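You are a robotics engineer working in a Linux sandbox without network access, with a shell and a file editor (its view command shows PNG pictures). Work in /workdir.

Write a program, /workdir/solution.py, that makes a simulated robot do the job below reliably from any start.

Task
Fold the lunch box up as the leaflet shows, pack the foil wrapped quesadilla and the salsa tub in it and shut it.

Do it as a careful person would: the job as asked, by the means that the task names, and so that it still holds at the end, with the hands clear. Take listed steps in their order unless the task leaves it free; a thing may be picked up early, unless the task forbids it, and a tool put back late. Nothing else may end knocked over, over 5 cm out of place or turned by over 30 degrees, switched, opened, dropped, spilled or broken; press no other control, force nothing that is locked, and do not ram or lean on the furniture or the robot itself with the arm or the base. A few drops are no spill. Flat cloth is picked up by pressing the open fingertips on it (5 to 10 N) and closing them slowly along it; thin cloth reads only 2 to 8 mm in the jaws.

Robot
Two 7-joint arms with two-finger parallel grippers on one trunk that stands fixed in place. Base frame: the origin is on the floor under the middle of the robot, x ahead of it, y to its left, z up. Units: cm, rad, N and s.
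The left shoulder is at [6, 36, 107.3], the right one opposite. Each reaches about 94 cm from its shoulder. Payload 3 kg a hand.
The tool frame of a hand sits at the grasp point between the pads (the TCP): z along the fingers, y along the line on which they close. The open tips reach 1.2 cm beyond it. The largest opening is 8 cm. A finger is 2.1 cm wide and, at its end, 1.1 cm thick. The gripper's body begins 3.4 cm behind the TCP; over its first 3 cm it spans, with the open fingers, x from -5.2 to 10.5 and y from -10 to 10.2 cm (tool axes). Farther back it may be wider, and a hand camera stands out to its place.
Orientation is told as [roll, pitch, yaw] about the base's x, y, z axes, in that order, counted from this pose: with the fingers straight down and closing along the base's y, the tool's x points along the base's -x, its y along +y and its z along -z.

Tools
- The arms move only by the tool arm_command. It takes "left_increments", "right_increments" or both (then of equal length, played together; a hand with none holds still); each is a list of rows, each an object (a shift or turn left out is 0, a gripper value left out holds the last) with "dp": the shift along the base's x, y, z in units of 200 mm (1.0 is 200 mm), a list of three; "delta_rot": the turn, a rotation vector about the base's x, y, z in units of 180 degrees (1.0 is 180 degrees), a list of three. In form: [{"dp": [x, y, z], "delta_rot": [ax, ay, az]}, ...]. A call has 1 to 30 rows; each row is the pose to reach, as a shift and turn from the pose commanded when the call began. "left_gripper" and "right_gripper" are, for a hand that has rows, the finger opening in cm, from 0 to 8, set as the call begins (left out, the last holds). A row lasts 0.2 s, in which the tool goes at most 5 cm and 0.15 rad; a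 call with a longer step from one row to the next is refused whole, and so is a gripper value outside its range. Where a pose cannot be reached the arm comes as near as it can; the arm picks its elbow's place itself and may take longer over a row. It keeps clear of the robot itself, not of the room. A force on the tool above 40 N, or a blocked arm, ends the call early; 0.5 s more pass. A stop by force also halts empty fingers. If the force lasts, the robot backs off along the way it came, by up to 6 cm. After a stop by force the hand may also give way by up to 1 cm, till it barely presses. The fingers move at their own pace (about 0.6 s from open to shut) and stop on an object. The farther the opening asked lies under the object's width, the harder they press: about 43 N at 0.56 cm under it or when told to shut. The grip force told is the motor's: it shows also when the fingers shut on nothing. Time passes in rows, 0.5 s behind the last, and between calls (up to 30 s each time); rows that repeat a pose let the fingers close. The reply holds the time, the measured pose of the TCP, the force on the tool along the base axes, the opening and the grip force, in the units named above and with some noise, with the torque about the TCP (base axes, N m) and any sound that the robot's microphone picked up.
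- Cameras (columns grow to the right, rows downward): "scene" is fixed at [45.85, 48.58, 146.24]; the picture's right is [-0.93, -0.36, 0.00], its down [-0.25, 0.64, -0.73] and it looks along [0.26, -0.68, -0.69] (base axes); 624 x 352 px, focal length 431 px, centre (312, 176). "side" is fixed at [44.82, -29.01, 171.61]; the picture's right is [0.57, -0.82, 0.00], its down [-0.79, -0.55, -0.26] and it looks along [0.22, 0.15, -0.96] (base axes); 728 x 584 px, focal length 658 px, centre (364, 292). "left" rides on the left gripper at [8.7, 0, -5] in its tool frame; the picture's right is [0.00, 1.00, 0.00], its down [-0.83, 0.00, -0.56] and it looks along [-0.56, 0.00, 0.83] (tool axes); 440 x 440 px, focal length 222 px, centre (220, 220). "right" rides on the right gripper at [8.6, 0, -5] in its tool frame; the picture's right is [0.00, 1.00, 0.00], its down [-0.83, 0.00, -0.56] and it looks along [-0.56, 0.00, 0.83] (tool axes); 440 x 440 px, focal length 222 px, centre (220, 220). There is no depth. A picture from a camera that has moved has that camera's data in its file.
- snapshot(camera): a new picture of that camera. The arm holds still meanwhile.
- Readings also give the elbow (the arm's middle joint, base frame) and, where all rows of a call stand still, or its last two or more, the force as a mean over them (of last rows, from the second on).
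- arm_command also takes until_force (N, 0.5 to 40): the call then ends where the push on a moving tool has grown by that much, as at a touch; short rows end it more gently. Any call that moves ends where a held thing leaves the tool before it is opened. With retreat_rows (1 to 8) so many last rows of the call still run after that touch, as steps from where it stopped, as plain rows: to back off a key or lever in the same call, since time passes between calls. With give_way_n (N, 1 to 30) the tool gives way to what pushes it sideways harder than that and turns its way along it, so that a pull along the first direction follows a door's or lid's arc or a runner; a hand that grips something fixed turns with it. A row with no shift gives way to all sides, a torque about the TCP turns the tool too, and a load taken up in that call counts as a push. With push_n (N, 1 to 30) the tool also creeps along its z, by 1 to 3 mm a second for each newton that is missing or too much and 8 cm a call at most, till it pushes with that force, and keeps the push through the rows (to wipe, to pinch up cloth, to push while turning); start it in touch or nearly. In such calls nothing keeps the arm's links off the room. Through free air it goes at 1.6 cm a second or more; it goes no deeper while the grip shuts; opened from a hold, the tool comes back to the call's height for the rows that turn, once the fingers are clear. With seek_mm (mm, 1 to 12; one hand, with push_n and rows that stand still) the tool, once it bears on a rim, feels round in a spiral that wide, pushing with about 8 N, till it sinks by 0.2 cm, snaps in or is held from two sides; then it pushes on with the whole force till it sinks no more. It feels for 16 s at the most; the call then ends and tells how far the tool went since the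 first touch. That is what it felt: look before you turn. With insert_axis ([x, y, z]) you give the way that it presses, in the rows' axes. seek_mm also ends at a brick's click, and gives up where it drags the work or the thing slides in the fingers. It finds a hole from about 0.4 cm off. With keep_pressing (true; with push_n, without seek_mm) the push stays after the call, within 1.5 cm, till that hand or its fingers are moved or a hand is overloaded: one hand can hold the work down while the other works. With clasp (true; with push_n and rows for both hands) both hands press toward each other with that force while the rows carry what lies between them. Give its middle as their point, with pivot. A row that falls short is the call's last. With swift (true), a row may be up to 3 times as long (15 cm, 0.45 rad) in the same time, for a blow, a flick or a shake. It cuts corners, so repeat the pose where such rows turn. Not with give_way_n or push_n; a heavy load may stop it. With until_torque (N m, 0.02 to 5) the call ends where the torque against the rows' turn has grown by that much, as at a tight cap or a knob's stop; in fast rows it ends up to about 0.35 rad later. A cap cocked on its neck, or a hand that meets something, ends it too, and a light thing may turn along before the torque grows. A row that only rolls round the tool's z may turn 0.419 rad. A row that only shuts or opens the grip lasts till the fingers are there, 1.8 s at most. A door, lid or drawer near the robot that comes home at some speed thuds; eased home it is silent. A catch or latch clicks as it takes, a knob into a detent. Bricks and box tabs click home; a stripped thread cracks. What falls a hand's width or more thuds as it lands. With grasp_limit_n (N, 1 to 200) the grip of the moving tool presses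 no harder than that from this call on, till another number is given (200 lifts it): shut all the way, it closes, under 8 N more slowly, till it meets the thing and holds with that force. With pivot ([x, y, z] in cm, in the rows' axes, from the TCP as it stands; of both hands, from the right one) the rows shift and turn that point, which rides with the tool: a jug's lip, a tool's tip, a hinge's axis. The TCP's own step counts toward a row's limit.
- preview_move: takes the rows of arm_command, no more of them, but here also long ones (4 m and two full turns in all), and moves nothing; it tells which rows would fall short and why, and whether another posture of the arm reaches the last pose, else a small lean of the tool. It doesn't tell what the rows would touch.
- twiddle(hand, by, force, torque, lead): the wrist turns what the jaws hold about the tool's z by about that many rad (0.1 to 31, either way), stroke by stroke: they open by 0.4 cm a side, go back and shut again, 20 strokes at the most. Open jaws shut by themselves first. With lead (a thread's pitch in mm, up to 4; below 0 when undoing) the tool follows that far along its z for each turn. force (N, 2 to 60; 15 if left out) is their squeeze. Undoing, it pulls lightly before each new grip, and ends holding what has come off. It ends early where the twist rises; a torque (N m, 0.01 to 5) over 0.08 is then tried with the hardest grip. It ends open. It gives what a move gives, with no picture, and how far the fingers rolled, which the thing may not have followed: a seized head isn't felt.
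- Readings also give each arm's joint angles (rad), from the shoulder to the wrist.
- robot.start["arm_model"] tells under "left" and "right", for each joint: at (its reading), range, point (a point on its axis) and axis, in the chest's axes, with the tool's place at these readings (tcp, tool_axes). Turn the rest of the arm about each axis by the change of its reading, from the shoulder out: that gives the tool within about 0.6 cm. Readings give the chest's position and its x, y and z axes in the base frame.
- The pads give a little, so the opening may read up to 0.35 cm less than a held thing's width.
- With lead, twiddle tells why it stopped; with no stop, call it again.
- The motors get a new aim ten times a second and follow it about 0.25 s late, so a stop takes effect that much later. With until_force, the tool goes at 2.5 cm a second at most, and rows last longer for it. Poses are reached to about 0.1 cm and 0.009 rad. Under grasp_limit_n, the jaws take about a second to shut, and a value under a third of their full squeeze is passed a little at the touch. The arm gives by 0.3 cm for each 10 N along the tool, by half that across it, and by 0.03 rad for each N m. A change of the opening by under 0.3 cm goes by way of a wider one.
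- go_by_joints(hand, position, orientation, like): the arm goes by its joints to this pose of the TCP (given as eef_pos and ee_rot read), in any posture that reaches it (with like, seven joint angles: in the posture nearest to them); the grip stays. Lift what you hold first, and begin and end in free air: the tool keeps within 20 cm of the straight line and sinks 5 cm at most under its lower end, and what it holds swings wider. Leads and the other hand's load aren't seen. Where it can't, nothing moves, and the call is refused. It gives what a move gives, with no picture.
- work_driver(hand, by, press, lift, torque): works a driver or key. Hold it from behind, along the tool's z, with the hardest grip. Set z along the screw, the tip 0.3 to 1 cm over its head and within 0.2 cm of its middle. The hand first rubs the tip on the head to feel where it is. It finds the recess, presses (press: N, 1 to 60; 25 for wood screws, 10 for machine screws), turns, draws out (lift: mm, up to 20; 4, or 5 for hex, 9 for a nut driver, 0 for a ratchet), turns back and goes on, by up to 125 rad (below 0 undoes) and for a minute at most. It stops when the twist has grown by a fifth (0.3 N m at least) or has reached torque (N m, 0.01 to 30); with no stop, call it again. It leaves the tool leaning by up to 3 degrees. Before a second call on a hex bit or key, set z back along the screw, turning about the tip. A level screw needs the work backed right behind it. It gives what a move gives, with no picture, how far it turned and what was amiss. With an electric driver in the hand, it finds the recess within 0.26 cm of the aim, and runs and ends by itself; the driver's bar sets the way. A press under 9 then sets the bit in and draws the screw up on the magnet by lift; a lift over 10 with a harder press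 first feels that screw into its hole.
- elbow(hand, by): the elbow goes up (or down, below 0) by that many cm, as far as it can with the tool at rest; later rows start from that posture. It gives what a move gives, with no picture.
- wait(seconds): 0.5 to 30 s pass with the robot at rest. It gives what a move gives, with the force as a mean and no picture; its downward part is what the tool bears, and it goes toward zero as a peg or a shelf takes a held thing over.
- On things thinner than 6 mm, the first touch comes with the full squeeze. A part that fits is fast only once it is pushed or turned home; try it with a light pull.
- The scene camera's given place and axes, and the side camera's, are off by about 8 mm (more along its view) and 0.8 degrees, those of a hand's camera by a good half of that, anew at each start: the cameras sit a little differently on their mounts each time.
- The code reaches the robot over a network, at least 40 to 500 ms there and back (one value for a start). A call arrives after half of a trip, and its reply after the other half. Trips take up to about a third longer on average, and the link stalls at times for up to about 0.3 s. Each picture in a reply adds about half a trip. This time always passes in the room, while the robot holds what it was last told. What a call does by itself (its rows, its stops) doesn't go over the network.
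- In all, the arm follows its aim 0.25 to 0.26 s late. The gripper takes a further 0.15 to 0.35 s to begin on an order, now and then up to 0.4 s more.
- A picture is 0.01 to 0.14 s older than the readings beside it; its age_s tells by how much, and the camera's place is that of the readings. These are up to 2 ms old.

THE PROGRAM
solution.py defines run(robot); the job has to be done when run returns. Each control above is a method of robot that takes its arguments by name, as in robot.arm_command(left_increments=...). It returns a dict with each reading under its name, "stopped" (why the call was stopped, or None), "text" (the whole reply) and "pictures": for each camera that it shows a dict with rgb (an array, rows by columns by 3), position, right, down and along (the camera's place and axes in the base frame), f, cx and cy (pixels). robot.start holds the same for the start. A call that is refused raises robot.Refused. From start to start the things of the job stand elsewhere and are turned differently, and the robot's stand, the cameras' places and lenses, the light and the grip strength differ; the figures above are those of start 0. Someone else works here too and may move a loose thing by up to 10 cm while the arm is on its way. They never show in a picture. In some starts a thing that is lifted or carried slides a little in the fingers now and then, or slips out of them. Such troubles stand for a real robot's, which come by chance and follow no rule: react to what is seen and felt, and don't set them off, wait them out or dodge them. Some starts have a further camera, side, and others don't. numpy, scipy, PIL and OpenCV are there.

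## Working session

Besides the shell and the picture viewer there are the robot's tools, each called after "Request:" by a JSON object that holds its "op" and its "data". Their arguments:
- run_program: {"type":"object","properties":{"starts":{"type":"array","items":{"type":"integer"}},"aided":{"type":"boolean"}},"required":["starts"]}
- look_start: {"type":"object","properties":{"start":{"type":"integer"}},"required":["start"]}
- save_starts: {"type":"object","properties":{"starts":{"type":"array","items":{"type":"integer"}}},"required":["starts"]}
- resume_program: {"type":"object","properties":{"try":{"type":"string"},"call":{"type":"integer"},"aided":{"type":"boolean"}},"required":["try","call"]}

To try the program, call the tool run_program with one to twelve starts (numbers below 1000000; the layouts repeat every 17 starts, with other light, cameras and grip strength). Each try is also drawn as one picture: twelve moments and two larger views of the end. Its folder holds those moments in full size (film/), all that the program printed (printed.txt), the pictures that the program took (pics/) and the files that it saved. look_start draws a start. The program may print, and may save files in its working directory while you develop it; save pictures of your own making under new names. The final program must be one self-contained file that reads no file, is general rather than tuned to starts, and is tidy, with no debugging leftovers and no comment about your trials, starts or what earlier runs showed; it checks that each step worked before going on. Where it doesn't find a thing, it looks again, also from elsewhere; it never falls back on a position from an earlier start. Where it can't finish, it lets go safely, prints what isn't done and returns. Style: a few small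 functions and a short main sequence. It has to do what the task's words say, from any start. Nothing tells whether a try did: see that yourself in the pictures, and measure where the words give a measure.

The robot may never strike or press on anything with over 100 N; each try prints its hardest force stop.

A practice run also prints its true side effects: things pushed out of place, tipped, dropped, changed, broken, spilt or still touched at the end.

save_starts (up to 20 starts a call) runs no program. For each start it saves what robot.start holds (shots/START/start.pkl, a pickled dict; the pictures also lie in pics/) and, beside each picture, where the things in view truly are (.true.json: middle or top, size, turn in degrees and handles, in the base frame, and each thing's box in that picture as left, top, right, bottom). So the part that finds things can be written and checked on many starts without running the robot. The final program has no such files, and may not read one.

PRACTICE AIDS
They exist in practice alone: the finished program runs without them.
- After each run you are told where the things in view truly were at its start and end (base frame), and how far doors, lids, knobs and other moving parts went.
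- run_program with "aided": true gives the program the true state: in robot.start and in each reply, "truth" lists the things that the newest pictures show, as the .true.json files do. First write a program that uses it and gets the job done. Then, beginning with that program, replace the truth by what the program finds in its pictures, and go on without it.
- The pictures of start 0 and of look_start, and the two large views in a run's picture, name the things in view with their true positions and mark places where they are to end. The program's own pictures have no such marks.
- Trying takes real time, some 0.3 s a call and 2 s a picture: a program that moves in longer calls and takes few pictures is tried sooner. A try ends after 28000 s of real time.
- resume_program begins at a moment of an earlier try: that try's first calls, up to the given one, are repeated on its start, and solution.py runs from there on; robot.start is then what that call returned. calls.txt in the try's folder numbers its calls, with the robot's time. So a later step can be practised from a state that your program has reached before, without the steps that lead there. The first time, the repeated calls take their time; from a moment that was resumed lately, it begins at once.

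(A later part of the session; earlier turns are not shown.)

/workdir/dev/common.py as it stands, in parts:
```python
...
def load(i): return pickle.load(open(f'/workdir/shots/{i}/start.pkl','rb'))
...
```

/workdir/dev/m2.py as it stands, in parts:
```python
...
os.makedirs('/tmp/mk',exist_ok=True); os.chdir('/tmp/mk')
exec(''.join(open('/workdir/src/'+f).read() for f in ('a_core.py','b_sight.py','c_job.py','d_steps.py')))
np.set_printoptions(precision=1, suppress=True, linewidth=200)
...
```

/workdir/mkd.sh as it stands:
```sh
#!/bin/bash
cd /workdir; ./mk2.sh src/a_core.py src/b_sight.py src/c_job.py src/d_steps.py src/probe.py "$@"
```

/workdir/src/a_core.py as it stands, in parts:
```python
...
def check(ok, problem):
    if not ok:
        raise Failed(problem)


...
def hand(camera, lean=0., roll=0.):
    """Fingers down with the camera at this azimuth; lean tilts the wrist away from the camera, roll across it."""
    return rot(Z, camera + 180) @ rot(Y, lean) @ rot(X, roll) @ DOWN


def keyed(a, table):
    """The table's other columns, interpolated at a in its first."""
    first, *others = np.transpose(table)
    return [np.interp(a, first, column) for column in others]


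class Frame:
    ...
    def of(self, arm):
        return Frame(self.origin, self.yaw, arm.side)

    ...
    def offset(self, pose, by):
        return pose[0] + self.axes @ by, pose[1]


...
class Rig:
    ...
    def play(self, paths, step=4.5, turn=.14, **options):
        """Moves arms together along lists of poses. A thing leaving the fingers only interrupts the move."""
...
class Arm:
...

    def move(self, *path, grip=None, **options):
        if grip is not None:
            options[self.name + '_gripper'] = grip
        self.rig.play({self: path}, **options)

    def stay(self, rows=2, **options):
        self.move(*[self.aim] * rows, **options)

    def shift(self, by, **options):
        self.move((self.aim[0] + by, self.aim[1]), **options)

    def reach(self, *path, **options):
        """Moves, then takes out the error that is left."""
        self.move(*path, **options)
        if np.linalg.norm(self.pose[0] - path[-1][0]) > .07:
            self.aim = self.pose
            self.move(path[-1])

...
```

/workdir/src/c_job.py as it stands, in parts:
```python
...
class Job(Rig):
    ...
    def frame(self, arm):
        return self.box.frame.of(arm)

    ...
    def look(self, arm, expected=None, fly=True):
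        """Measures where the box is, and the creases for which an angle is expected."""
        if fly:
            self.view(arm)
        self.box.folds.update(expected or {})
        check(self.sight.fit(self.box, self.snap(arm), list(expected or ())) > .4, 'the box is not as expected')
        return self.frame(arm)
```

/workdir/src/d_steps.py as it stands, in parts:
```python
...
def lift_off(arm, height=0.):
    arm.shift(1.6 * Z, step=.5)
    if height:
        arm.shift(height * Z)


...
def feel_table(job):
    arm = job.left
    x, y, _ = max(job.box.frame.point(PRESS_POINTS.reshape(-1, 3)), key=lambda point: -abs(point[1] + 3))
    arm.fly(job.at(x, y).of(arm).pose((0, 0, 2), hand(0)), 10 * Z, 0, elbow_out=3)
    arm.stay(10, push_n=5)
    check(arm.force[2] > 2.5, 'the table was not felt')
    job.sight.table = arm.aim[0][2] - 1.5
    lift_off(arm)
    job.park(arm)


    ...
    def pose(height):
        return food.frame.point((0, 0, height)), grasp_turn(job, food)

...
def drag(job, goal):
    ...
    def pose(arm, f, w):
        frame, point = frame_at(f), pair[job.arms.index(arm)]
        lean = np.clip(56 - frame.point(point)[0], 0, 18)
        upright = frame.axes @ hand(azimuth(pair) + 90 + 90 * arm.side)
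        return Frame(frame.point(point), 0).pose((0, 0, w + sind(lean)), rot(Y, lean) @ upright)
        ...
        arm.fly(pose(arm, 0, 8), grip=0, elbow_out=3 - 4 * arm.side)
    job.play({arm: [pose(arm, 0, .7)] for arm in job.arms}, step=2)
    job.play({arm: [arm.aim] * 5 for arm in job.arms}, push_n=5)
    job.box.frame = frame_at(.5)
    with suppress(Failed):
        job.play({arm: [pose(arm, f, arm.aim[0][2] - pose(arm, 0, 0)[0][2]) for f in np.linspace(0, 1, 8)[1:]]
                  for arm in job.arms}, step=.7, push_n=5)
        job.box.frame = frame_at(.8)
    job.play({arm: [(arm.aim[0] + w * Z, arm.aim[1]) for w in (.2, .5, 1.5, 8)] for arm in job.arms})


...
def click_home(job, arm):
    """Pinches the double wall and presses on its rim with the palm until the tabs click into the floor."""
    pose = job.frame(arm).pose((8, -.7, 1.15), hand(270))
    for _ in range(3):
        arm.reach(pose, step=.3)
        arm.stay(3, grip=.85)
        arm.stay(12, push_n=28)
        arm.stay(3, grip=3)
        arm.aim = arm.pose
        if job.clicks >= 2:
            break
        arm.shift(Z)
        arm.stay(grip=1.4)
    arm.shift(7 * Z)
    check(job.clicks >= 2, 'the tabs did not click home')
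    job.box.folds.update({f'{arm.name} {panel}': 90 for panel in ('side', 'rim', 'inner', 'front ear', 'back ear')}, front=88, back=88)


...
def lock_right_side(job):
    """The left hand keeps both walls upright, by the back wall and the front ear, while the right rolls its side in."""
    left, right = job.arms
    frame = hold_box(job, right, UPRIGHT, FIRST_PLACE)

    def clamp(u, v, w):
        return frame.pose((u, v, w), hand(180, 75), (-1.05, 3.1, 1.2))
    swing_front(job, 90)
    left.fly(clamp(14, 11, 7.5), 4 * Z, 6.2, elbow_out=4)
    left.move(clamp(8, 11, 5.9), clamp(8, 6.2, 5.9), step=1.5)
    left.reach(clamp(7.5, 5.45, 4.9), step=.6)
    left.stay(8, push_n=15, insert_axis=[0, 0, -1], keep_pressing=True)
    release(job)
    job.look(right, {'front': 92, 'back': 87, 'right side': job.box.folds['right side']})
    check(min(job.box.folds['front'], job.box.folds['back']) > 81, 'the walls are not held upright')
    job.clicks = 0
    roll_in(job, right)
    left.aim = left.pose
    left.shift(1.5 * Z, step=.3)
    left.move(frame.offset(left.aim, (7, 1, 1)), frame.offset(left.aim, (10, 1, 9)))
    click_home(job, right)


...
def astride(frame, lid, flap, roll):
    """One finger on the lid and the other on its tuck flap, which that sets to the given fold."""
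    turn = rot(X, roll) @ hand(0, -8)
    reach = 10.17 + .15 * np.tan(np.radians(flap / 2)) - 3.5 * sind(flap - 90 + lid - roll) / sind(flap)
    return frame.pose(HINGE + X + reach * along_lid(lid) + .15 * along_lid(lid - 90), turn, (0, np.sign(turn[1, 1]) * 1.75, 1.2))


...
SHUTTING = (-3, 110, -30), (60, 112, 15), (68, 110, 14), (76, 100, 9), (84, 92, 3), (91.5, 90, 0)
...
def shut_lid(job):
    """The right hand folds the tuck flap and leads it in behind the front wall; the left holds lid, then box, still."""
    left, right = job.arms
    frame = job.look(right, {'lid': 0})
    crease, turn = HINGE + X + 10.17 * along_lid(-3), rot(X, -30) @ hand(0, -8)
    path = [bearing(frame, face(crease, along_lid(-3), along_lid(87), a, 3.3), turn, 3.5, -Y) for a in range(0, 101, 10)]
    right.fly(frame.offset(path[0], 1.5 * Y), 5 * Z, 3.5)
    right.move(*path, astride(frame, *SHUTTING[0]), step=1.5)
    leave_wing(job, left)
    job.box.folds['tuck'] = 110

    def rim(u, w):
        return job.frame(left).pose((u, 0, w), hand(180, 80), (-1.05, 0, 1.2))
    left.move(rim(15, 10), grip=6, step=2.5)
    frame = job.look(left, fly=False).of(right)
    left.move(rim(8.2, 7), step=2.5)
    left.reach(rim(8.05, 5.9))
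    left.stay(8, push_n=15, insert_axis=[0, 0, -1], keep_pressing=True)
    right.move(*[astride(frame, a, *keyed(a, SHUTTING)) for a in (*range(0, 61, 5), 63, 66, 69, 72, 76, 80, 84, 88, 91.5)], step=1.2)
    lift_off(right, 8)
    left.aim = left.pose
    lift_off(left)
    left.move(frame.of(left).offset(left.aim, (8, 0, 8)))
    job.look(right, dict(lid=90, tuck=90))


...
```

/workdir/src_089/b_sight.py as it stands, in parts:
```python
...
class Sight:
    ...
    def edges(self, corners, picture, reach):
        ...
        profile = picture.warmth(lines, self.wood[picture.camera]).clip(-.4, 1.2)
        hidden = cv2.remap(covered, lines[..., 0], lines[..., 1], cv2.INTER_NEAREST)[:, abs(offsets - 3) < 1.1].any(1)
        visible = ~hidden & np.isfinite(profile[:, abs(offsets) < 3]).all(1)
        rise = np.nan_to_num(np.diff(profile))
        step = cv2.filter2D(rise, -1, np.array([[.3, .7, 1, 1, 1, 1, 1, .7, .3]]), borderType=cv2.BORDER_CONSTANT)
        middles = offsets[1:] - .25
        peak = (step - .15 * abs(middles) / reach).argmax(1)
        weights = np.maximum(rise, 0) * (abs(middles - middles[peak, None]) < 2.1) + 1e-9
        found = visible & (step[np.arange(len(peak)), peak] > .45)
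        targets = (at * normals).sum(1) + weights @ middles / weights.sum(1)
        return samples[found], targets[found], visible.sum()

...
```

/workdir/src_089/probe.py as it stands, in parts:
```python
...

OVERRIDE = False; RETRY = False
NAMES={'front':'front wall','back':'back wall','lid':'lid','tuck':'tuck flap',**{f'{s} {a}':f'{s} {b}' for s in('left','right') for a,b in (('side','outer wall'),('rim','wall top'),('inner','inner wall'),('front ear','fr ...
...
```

```bash
cd /workdir; grep -n "5\.8" dev/s*.py dev/e*.py | head; sed -n '/== 8 /,/== 9 /p' runs/090_start0/log.txt | cut -c1-260; sed -n '/== 15 /,$p' runs/090_start0/log.txt | cut -c1-260
```

```text
dev/s1.py:18:    g.move(right=stand(B, 5.5, 5.8, 4, H), left=C.pose(L+1.5, 4, -ro, G/2), grip={'left': G, 'right': 8})
dev/s1.py:19:    exact(g, 'right', stand(B, 5.5, 5.8, 0.8, H))
dev/s2.py:20:    fly(g, 'left', C.pose(L+1.5, 4, -ro, G/2), IN, 6, G); fly(g, 'right', stand(B, 6, 5.8, 4, H), -7, 4, 8)
dev/s2.py:21:    exact(g, 'right', stand(B, 6, 5.8, 0.8, H))
dev/s3.py:57:    g.move(**{h: [pad(6.2, 7.6, G) for G in (0, 2, 4, 5.5)]+[pad(5.6, 6.8, 5.5, 12), pad(5.2, 5.8, 5.5, 7)]}, grip=5.5, step=1.2); g.log('b 85', B=B)
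dev/e19.py:10:        g.move(left=[g.cmd['left']]*3, grip=5.8, push_n=3, insert_axis=DN); snd(g, 'closer')
dev/e2.py:4:    g.move(right=B.pose([6,-8,10],hand(-90,-20)),grip=0); g.move(right=B.pose([6,-5.9,9],L),grip=3); g.move(right=B.pose([6,-5.8,2.8],L)); g.log('at',B=B)
== 8 lock_right_side t 391.9
[246] hold_box:15 l[12.2 -3.4 23.9] F[0.7 -0.3 -0.8] g0.02 | BW=61 FW=80 LFE=76 RBE=80 RFE=88 ROW=45 RWT=2 @54.2,-9.6,-92
[247] hold_box:15 l[14.9 1.3 24.1] F[-0.3 -0.9 -0.1] g0.02 | BW=62 FW=80 LFE=76 RBE=80 RFE=88 ROW=45 RWT=2 @54.2,-9.6,-92
[248] hold_box:15 | BW=62 FW=80 LFE=76 RBE=80 RFE=88 ROW=45 RWT=2 @54.2,-9.6,-92
   FIT hold_box:15 lunch box q=0.85 err [ 0.07  0.16 -0.01] 0.5 prior [0.16 0.3 ] back 64/62
[249] swing_front:4 r[3.6 -5.3 4.2] F[-1.4 -1.0 7.0] g0.22 | BW=62 FW=90 LFE=76 RBE=80 RFE=88 ROW=45 RWT=2 @54.2,-9.6,-92
[250] lock_right_side:8 l[14.9 1.2 24.2] F[-0.4 0.3 -0.1] g6.21 r[3.6 -5.3 4.2] F[1.3 -1.9 9.2] g0.22 | BW=62 FW=90 LFE=76 RBE=80 RFE=88 ROW=45 RWT=2 @54.2,-9.6,-92
[251] lock_right_side:8 l[14.9 7.9 12.8] F[-0.2 0.8 0.4] g6.21 r[3.6 -5.3 4.2] F[0.8 0.2 7.6] g0.22 | BW=62 FW=90 LFE=76 RBE=80 RFE=88 ROW=45 RWT=2 @54.2,-9.6,-92
[252] lock_right_side:8 l[15.1 7.7 8.7] F[0.5 -0.1 0.4] g6.21 r[3.6 -5.3 4.2] F[1.3 -1.6 8.2] g0.22 | BW=62 FW=90 LFE=76? RBE=80 RFE=88 ROW=45 RWT=2 @54.2,-9.6,-92
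[253] lock_right_side:9 l[8.9 3.2 7.3] F[-0.1 1.3 -0.9] g6.22 r[3.6 -5.3 4.2] F[-0.4 -0.2 5.9] g0.22 | BW=83 FW=90 LFE=76 LLW=3 RBE=80 RFE=88 ROW=45 RWT=2 @54.2,-9.6,-92
[254] lock_right_side:10 l[8.8 2.5 6.3] F[5.6 1.3 2.8] g6.25 r[3.7 -5.2 4.2] F[2.9 -0.2 6.7] g0.22 | BW=87 FW=90 LFE=76 LLW=3 RBE=83 RFE=88 ROW=44 RWT=2 @54.2,-9.7,-93
[255] lock_right_side:10 l[8.8 2.4 6.2] F[7.5 3.3 4.7] g6.27 r[3.7 -5.2 4.2] F[4.2 -0.6 7.9] g0.22 | BW=89 FW=90 LFE=76 LLW=2 RBE=84 RFE=88 ROW=44 RWT=2 @54.2,-9.8,-93
[256] lock_right_side:11 l[8.7 2.3 5.2] F[6.8 1.6 11.9] g6.26 r[3.7 -5.3 4.2] F[4.1 -1.0 6.3] g0.22 | BW=89 FW=90 LFE=77 LLW=2 RBE=85 RFE=88 ROW=44 RWT=2 @54.2,-9.8,-93
[257] release:2 l[8.9 2.6 4.8] F[3.8 1.0 13.6] g6.24 r[3.2 -4.7 4.0] F[-1.0 0.4 0.1] g2.52 | BW=86 FW=93 LBE=2 LFE=75 RBE=82 RFE=88 ROW=44 RWT=2 @53.7,-10.2,-94
[258] release:2 l[8.9 2.6 4.8] F[4.1 -0.3 14.3] g6.24 r[3.3 -4.7 11.2] F[0.7 -0.4 -1.1] g2.52 | BW=86 FW=93 LBE=2 LFE=75 RBE=82? RFE=88 ROW=44? RWT=2 @53.7,-10.2,-94 tilt1
[259] lock_right_side:13 l[8.8 2.7 4.7] F[5.4 -0.3 15.7] g6.24 r[3.8 -4.7 24.1] F[-0.2 0.1 0.0] g2.52 | BW=86 FW=93 LBE=2 LFE=75 RBE=82 RFE=88 ROW=44? RWT=2? @53.6,-10.2,-94 tilt1
[260] lock_right_side:13 l[8.9 2.5 4.7] F[1.4 1.1 16.0] g6.24 r[14.3 3.6 24.2] F[0.0 -0.2 -0.2] g2.52 | BW=86 FW=93 LBE=2 LFE=75 RBE=81 RFE=88? ROW=44? RWT=2? @53.6,-10.2,-95 tilt1
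[261] lock_right_side:13 l[8.9 2.5 4.7] F[1.4 1.1 16.0] g6.24 | BW=86 FW=93 LBE=2 LFE=75 RBE=81 RFE=88? ROW=44? RWT=2? @53.6,-10.2,-95 tilt1
   FIT lock_right_side:13 lunch box q=0.91 err [-0.19  0.14 -0.01] 0.0 prior [-0.59  0.71] front 94/93 back 87/86 right side 46/44
[262] roll_in:11 l[8.8 2.6 4.7] F[3.0 1.4 14.5] g6.21 r[14.2 3.6 24.2] F[-0.7 0.0 0.0] g5.04 | BW=86 FW=93 LBE=2 LFE=76 RBE=81 RFE=88? ROW=44? RWT=2? @53.6,-10.2,-95 tilt1
[263] roll_in:11 l[8.9 2.6 4.6] F[2.4 1.3 15.8] g6.21 r[21.8 -0.5 11.2] F[0.4 0.1 0.1] g5.04 | BW=86 FW=93 LBE=3 LFE=76 RBE=81? RFE=88? ROW=44? RWT=2 @53.5,-10.2,-95 tilt1
[264] roll_in:11 l[8.8 2.6 4.6] F[0.6 1.6 14.1] g6.20 r[21.7 -0.4 5.2] F[-1.4 -0.8 -0.1] g5.04 | BW=86 FW=93 LBE=3 LFE=76 RBE=81? RFE=88? ROW=44 RWT=2 @53.5,-10.2,-95 tilt1
[265] roll_in:12 l[8.8 2.6 4.6] F[2.3 1.9 15.7] g6.20 r[12.2 -0.5 9.1] F[0.4 -0.4 0.3] g5.04 | BW=86? FW=93? LBE=3 LFE=76 RBE=89 RFE=89 RIW=3 ROW=88 RWT=5 @53.5,-10.2,-95 tilt1
[266] roll_in:13 l[8.8 2.6 4.7] F[0.7 1.0 15.4] g6.23 r[7.9 -0.4 4.4] F[-2.3 0.1 2.8] g5.07 | BW=86? FW=92 LBE=3 LFE=76 RBE=90 RFE=90 RIW=64 ROW=90 RWT=69 @53.5,-10.2,-95
[267] roll_in:14 l[8.9 2.6 4.7] F[2.6 0.1 16.8] g6.24 r[7.7 -0.4 3.1] F[-0.8 -0.6 1.0] g5.06 | BW=86? FW=92 LBE=3 LFE=75 RBE=90 RFE=90 RIW=77 ROW=90 RWT=69 @53.5,-10.3,-95
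[268] roll_in:16 l[8.9 2.6 4.6] F[0.7 0.1 15.3] g6.24 r[7.7 -0.3 3.0] F[-2.0 -0.1 -0.5] g3.18 | BW=86? FW=92 LBE=3 LFE=75 RBE=89 RFE=90 RIW=88 ROW=89 RWT=70 @53.5,-10.3,-95
[269] roll_in:16 l[8.9 2.6 4.6] F[1.4 1.7 14.5] g6.23 r[7.8 -0.3 3.1] F[3.1 0.1 0.4] g1.41 | BW=86? FW=92 LBE=4 LFE=75 RBE=89 RFE=89 RIW=101 ROW=89 RWT=71 @53.5,-10.3,-95 tilt1
[270] lock_right_side:18 l[8.8 2.4 5.5] F[1.0 0.0 -0.5] g6.24 | BW=85 FW=82 LBE=3 LFE=76 RBE=89 RFE=89 RIW=102 ROW=89 RWT=71 @53.5,-10.2,-95 tilt3
[271] lock_right_side:19 l[15.9 3.1 6.9] F[0.7 -0.6 0.7] g6.23 r[7.8 -0.2 3.1] F[-2.2 -1.7 1.0] g1.41 | BW=82 FW=81 LFE=76? RBE=89 RFE=89 RIW=103 ROW=89 RWT=70 @53.3,-10.0,-95 tilt1
   STOP stopped in row 4 (right hand): the held thing left the tool; the commanded pose is now the measured one | 
[272] click_home:4 l[16.2 3.0 6.6] F[0.1 -0.0 0.0] g6.23 r[7.7 -0.2 2.3] F[-0.1 0.4 1.1] g1.40 | BW=81 FW=81 LFE=76? RBE=89 RFE=89 RIW=106 ROW=90 RWT=68 @53.4,-10.5,-95
[273] click_home:4 r[7.8 -0.2 2.3] F[0.1 -0.1 1.0] g1.40 | BW=81 FW=81 LFE=76? RBE=89 RFE=89 RIW=106 ROW=90 RWT=67 @53.3,-10.2,-95
[274] click_home:5 r[8.0 -0.2 2.3] F[0.6 0.7 0.6] g0.92 | BW=82 FW=81 LFE=76? RBE=90 RFE=90 RIW=112 ROW=90 RWT=68 @53.3,-10.0,-95
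[275] click_home:6 l[15.7 3.0 6.7] F[0.6 0.7 0.4] g6.23 r[8.0 -0.3 1.8] F[2.7 -8.2 28.4] g0.92 | BW=82 FW=82 LFE=76? RBE=90 RFE=90 RIW=108 ROW=90 RWT=73 @53.4,-10.0,-95
[276] click_home:7 l[15.7 2.9 6.6] F[0.1 0.1 0.3] g6.23 r[8.0 -0.2 2.2] F[0.8 0.4 2.7] g3.05 | BW=82 FW=82 LFE=76? RBE=90 RFE=90 RIW=99 ROW=90 RWT=68 @53.5,-10.0,-95
[277] click_home:11 r[8.0 -0.2 2.1] F[0.5 3.8 9.9] g3.05 | BW=82 FW=82 LFE=76? RBE=90 RFE=90 RIW=98 ROW=90 RWT=69 @53.4,-10.0,-95
[278] click_home:12 r[8.0 -0.3 2.0] F[-1.1 3.2 7.8] g1.45 | BW=82 FW=82 LFE=76? RBE=90 RFE=90 RIW=106 ROW=90 RWT=70 @53.4,-10.0,-95
[279] click_home:4 r[7.9 -0.3 1.9] F[3.4 2.6 23.1] g1.44 | BW=82 FW=82 LFE=76? RBE=91 RFE=91 RIW=107 ROW=90 RWT=70 @53.4,-10.0,-95
[280] click_home:4 r[8.0 -0.3 2.0] F[1.7 3.6 12.9] g1.46 | BW=82 FW=82 LFE=76? RBE=90 RFE=90 RIW=106 ROW=90 RWT=70 @53.4,-10.0,-95
[281] click_home:5 r[8.0 -0.2 2.0] F[0.0 3.0 11.0] g0.94 | BW=82 FW=82 LFE=76? RBE=90 RFE=90 RIW=108 ROW=90 RWT=72 @53.1,-9.9,-95
[282] click_home:6 r[8.0 -0.3 1.8] F[2.7 0.1 25.6] g0.95 | BW=83 FW=83 LFE=76? RBE=90 RFE=90 RIW=101 ROW=90 RWT=80 @53.2,-9.9,-95 heard: click, click
[283] click_home:7 r[8.0 -0.3 2.0] F[0.1 -1.6 4.1] g3.05 | BW=83 FW=83 LFE=76? RBE=90 RFE=90 RIW=101 ROW=90 RWT=78 @53.2,-9.9,-95
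[284] click_home:13 r[8.1 -0.5 7.5] F[-0.8 0.8 0.3] g3.05 | BW=83? FW=83? LFE=76 RBE=89 RFE=89 RIW=101 ROW=90 RWT=78 @53.2,-9.9,-95
== 9 crease_left_flap t 457.1
== 15 shut_lid t 698.5
[434] shut_lid:3 l[5.9 5.8 12.1] F[1.4 -0.0 0.1] g0.57 r[13.9 4.7 24.2] F[-0.1 -0.1 0.3] g4.99 | BW=84 FW=87 LBE=89 LFE=89 LIW=97 LLW=172 LOW=89 LWT=82 LID=6 RBE=89? RFE=89? RIW=101? RLW=103 ROW=90? RWT=78 @48.3,-5.3,-86
[435] shut_lid:3 r[14.8 0.8 24.2] F[-0.3 0.0 0.9] g4.99 | BW=84 FW=87 LBE=89 LFE=89 LIW=97 LLW=172 LOW=89 LWT=82 LID=6 RBE=89? RFE=89? RIW=101? RLW=103 ROW=90? RWT=78 @48.3,-5.3,-86
[436] shut_lid:3 | BW=84 FW=87 LBE=89 LFE=89 LIW=97 LLW=172 LOW=89 LWT=82 LID=6 RBE=89? RFE=89? RIW=101? RLW=103 ROW=90? RWT=78 @48.3,-5.3,-86
   FIT shut_lid:3 lunch box q=0.94 err [-0.01  0.18 -0.01] -0.2 prior [-0.28 -0.19] lid 5/6
[437] shut_lid:6 r[14.8 0.8 24.2] F[-0.1 -0.1 -0.2] g3.48 | BW=84 FW=87 LBE=89 LFE=89 LIW=97 LLW=172 LOW=89 LWT=82 LID=6 RBE=89? RFE=89? RIW=101? RLW=103 ROW=90? RWT=78 @48.3,-5.3,-86
[438] shut_lid:6 r[1.4 11.1 23.5] F[-0.1 0.4 -0.4] g3.48 | BW=84 FW=87 LBE=89 LFE=89 LIW=97 LLW=172 LOW=89 LWT=82 LID=6 RBE=89? RFE=89? RIW=101? RLW=103 ROW=90? RWT=78 @48.4,-5.3,-85
[439] shut_lid:6 r[1.3 11.2 18.5] F[-1.3 -0.6 0.0] g3.48 | BW=84 FW=87 LBE=89 LFE=89 LIW=97 LLW=172 LOW=89 LWT=82 LID=6 RBE=89? RFE=89? RIW=101? RLW=103 ROW=90? RWT=78 @48.3,-5.3,-86
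[440] shut_lid:7 r[1.1 5.6 14.9] F[0.5 0.1 5.0] g3.54 | BW=84 FW=87? LBE=89 LFE=89 LIW=97 LLW=172 LOW=89 LWT=82 LID=6 RBE=89 RFE=89? RIW=101? RLW=103 ROW=90? RWT=78 TF=110 @48.2,-5.1,-88
[441] leave_wing:1 l[5.9 5.7 12.1] F[0.6 -0.8 0.5] g5.02 r[1.1 5.6 14.9] F[-0.2 -0.3 4.8] g3.54 | BW=84 FW=87? LBE=89 LFE=89 LIW=97 LLW=137 LOW=89 LWT=82 LID=6 RBE=89 RFE=89? RIW=101? RLW=103 ROW=90? RWT=78 TF=110 @48.2,-5.1,-88
[442] leave_wing:2 l[13.8 5.4 13.3] F[-0.1 -0.4 0.1] g4.99 r[1.1 5.6 14.8] F[-0.4 -0.6 3.7] g3.49 | BW=84 FW=87? LBE=89 LFE=89? LIW=97 LLW=103 LOW=89 LWT=82 LID=6 RBE=89 RFE=89? RIW=101 RLW=103 ROW=90? RWT=78 TF=111 @48.2,-5.1,-88
[443] shut_lid:13 l[15.8 -0.5 11.2] F[-0.2 -0.6 -0.6] g5.99 r[1.1 5.5 14.8] F[0.7 -0.5 4.7] g3.52 | BW=84 FW=87? LBE=89 LFE=89 LIW=97 LLW=103 LOW=89 LWT=82 LID=6 RBE=89 RFE=89? RIW=101? RLW=103 ROW=90? RWT=78 TF=111 @48.2,-5.1,-88
[444] shut_lid:14 r[1.1 5.5 14.8] F[0.7 -0.5 4.7] g3.52 | BW=84 FW=87? LBE=89 LFE=89 LIW=97 LLW=103 LOW=89 LWT=82 LID=6 RBE=89 RFE=89? RIW=101? RLW=103 ROW=90? RWT=78 TF=111 @48.2,-5.1,-88
   FIT shut_lid:14 lunch box q=0.45 err [ 0.51  0.18 -0.01] 0.1 prior [0.19 0.27]
[445] shut_lid:15 l[8.7 -0.0 8.3] F[-0.3 0.4 -0.1] g5.99 r[1.1 5.5 14.8] F[-0.9 -0.1 3.3] g3.51 | BW=84 FW=87 LBE=89 LFE=89 LIW=97 LLW=103 LOW=89 LWT=82 LID=5 RBE=89? RFE=89? RIW=101? RLW=103 ROW=90? RWT=78 TF=111 @48.2,-5.1,-88
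[446] shut_lid:16 l[8.6 -0.0 7.3] F[-0.7 -0.5 0.4] g5.99 r[1.1 5.5 14.8] F[-0.7 -0.9 4.2] g3.53 | BW=84 FW=87 LBE=89 LFE=89 LIW=97 LLW=103 LOW=89 LWT=82 LID=5 RBE=89? RFE=89? RIW=101? RLW=103 ROW=90? RWT=78 TF=111 @48.2,-5.1,-88
[447] shut_lid:16 l[8.5 0.2 7.0] F[-0.3 -0.1 0.1] g5.99 r[1.1 5.5 14.8] F[-0.8 -1.0 2.9] g3.53 | BW=84 FW=87 LBE=89 LFE=89 LIW=97 LLW=103 LOW=89 LWT=82 LID=5 RBE=89? RFE=89? RIW=101? RLW=103 ROW=90? RWT=78 TF=111 @48.2,-5.1,-88
[448] shut_lid:17 l[8.4 0.2 6.6] F[0.5 -2.0 14.1] g6.01 r[1.1 5.5 14.8] F[-0.2 -0.2 3.1] g3.51 | BW=84 FW=87 LBE=90 LFE=90 LIW=96 LLW=103 LOW=90 LWT=85 LID=5 RBE=89? RFE=89? RIW=101? RLW=103 ROW=90? RWT=78 TF=111 @48.2,-5.1,-88
[449] shut_lid:18 l[8.6 0.4 6.5] F[0.2 -0.8 6.4] g6.01 r[1.7 -2.8 8.3] F[-0.4 0.9 0.7] g3.50 | BW=84? FW=87 LBE=90 LFE=89 LIW=85 LLW=112 LOW=90 LWT=95 LID=81 RBE=89? RFE=89 RIW=101? RLW=103 ROW=90? RWT=78 TF=91 @48.3,-5.1,-87
   STOP stopped in row 22 (right hand): the force on the tool passed its limit at 46 N (the readings are from after the stop); the command | 
   FAILED check:2 stopped in row 22 (right hand): the force on the tool passed its limit at 46 N (the readings are from after the stop); the commanded pose is now the measured one
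```

```bash
cd /workdir; cp -r src src_090; python3 - <<'E'
import re
def sub(f,a,b,n=1):
    s=open(f).read(); assert s.count(a)>=1,(f,a); 
    if n==1: assert s.count(a)==1,(f,a,s.count(a))
    open(f,'w').write(s.replace(a,b))
A,B,C,D=['src/'+x for x in('a_core.py','b_sight.py','c_job.py','d_steps.py')]
sub(B,'peak] > .45','peak] > .28')
sub(C,"list(expected or ())) > .4,","list(expected or ())) > .5,")
sub(A,"""                arm.aim = arm.pose
            check(not short""","""                arm.find_aim()
            check(not short""")
sub(A,"""    def move(self, *path, grip=None""",'''    def find_aim(self):
        """The motors aim at the measured pose, less what the arm gives under its load."""
        p, R = self.pose
        self.aim = p - R @ (self.force @ R * [.015, .015, .03]), R

    def move(self, *path, grip=None''')
sub(D,"job.sight.table = arm.aim[0][2] - 1.5","job.sight.table = arm.pose[0][2] - 1.5")
sub(D,"""    job.play({arm: [(arm.aim[0] + w * Z, arm.aim[1]) for w in (.2, .5, 1.5, 8)] for arm in job.arms})""",
"""    job.play({arm: [(arm.aim[0] + (0, -arm.side * out, up), arm.aim[1]) for out, up in ((0, .3), (0, .6), (0, 2), (0, 8), (5, 22))]
              for arm in job.arms})""")
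sub(D,"""        arm.stay(3, grip=3)
        arm.aim = arm.pose
        if job.clicks >= 2:
            break
        arm.shift(Z)
""","""        arm.stay(3, grip=3)
        if job.clicks >= 2:
            break
        arm.shift(1.5 * Z)
        arm.other.shift(.2 * Z)
""")
sub(D,"""    arm.shift(7 * Z)
    check(job.clicks""","""    arm.shift(8 * Z)
    check(job.clicks""")
sub(D,"""    left.move(clamp(8, 11, 5.9), clamp(8, 6.2, 5.9), step=1.5)
    left.reach(clamp(7.5, 5.45, 4.9), step=.6)""","""    left.move(clamp(8.6, 11, 5.9), clamp(8.6, 6.2, 5.9), step=1.5)
    left.reach(clamp(8.1, 5.45, 4.9), step=.6)""")
sub(D,"""    left.aim = left.pose
    left.shift(1.5 * Z, step=.3)
    left.move(frame.offset(left.aim, (7, 1, 1)), frame.offset(left.aim, (10, 1, 9)))
    click_home(job, right)
""","""    left.stay(3, grip=5.8, push_n=3, insert_axis=[0, 0, -1])
    left.shift(.2 * Z)
    click_home(job, right)
    left.shift(1.5 * Z, step=.5)
    left.move(frame.offset(left.aim, (7, 1, 1)), frame.offset(left.aim, (10, 1, 9)))
""")
sub(D,"""        return job.frame(left).pose((u, 0, w), hand(180, 80), (-1.05, 0, 1.2))
    left.move(rim(15, 10), grip=6, step=2.5)""","""        return job.frame(left).pose((u, -1, w), hand(180, 80), (-1.05, 0, 1.2))

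    def close(*angles):
        right.move(*[astride(frame, a, *keyed(a, SHUTTING)) for a in angles], step=1.2)
    left.move(rim(15, 10), step=2.5)""")
sub(D,"""    left.move(rim(8.2, 7), step=2.5)
    left.reach(rim(8.05, 5.9))
    left.stay(8, push_n=15, insert_axis=[0, 0, -1], keep_pressing=True)
    right.move(*[astride(frame, a, *keyed(a, SHUTTING)) for a in (*range(0, 61, 5), 63, 66, 69, 72, 76, 80, 84, 88, 91.5)], step=1.2)
    lift_off(right, 8)
    left.aim = left.pose
    lift_off(left)
    left.move(frame.of(left).offset(left.aim, (8, 0, 8)))
""","""    left.move(rim(8.3, 7), step=2.5)
    left.reach(rim(8.15, 5.9))
    left.stay(8, push_n=12, insert_axis=[0, 0, -1], keep_pressing=True)
    close(*range(0, 51, 5))
    left.find_aim()
    left.move(*[frame.of(left).offset(left.aim, by) for by in ((0, 0, .4), (.3, 0, .8), (8, 0, 3))], step=2)
    close(55, 60, 63, 66, 69, 72, 76, 80, 84, 88, 91.5)
    lift_off(right, 8)
""")
E
sed -n 1,30p dev/e19.py; python3 dev/m2.py 0,9 0 15 2>&1 | tail -40
```

```text
def snd(g, tag):
    s = [l for l in g.r['text'].split('\n') if not l.startswith(('left', 'right', 'time_s', 'chest', 'stops so'))]
    t = g.truth; B = truebox(g)
    say(tag, B.local(g.meas('right')[0]), B.R.T @ g.force('right'), 'L', g.force('left')[2], 'g', g.r['right_finger_gap'], 'gf', g.r['right_grasp_force'], [t['lunch box '+n]['now'] for n in ('right outer wall', 'right wall top', 'right inner wall', 'front wall', 'back wall')], ' '.join(s)[:200])
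def run(robot):
    g = Rig(robot)
    try:
        B = truebox(g)
        g.move(right=[g.cmd['right']]*2, grip=1.4); sync(g, 'right'); sync(g, 'left')
        g.move(left=[g.cmd['left']]*3, grip=5.8, push_n=3, insert_axis=DN); snd(g, 'closer')
        for top in (90.5, 89, 86):
            g.move(right=[g.cmd['right']]*2, grip=1.4); sync(g, 'right')
            shift(g, 'right', Z*1); exact(g, 'right', truebox(g).pose((8, -1, 1.15), hand(270, 0, 0)), step=.3)
            for i in range(8):
                if g.truth['lunch box front wall']['now'] < top: break
                shift(g, 'left', Z*.1, step=.1); snd(g, 'clamp up')
            g.move(right=[g.cmd['right']]*3, grip=.85); snd(g, 'pinch')
            g.move(right=[g.cmd['right']]*12, push_n=28); snd(g, 'push')
        g.move(right=[g.cmd['right']]*3, grip=3); snd(g, 'open')
    except Halt: say([l for l in g.r['text'].split('\n') if 'lean' in l])
    9 click_home:4<lock_right_side:19 r body/RIW=-2.1;
9 9 crease_left_flap 44 calls 72 s
    9 carry_box:3<hold_box:13 r body/RLW=0.1;
    9 start_back_ear:5<crease_left_flap:4 l bbox/LLW=0.0;
    9 start_back_ear:6<crease_left_flap:4 arms=3.6 fork l6; j6=0.02;
    9 fold_ear:5<crease_left_flap:5 j6=0.02; lJ f-/LLW=1.5;
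    9 fold_ear:7<crease_left_flap:5 l bbox/LLW=-0.2; l bbox/LID=-0.1;
    9 fold_ear:6<crease_left_flap:6 j6=0.01;
    9 fold_ear:7<crease_left_flap:6 j6=0.04;
    9 fold_ear:9<crease_left_flap:6 j6=0.01;
    9 crease_flap:15<crease_left_flap:7 j6=0.04;
    9 crease_flap:16<crease_left_flap:7 j6=0.11;
    9 crease_flap:18<crease_left_flap:7 j6=0.11;
    9 crease_flap:20<crease_left_flap:7 j6=0.14;
    9 crease_flap:23<crease_left_flap:7 l body/LLW=0.1;
9 10 lock_left_side 17 calls 24 s
    9 roll_in:13<lock_left_side:3 l body/LIW=-0.7;
    9 roll_in:14<lock_left_side:3 l body/LIW=-1.6;
    9 click_home:4<lock_left_side:5 l body/LIW=-2.1;
9 11 place_box 19 calls 24 s
9 12 pack 20 calls 21 s
9 13 pack 21 calls 22 s
    9 pick:14<pack:2 lim=0.08 r 4;
    9 pick:18<pack:2 lim=0.09 r 4; j6=0.04;
    9 pick:19<pack:2 j6=0.0;
    9 pick:20<pack:2 j6=0.02;
    9 pick:23<pack:2 j6=0.05;
    9 pack:3 j6=0.14;
9 14 fold_wings 23 calls 36 s
    9 fold_wing:6<fold_wings:7 r body/RLW=-1.4;
    9 fold_wing:7<fold_wings:7 r body/RLW=-1.8; r bbox/RLW=-0.4;
    9 fold_wing:6<fold_wings:10 l body/LLW=-1.4;
    9 fold_wing:7<fold_wings:10 l body/LLW=-1.8; l bbox/LLW=-0.4;
9 15 shut_lid 22 calls 31 s
    9 shut_lid:7 r body/TF=-1.6; r bbox/TF=-0.1;
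    9 shut_lid:21 r body/TF=-0.5; r body/LID=-0.3;
    9 shut_lid:24 r body/LID=-1.5; r body/TF=-2.7; j6=0.0;
    9 lift_off:1<shut_lid:25 r body/LID=-1.5; r body/TF=-2.6;
    9 lift_off:3<shut_lid:25 r body/LID=-0.2; r body/TF=-0.4;
right end -53 total 423 610
```

```bash
cd /workdir; sed -i 's/^OVERRIDE = False; RETRY = False/OVERRIDE = False; RETRY = True/' src/probe.py; ./mkd.sh
```

```text
(no output)
```

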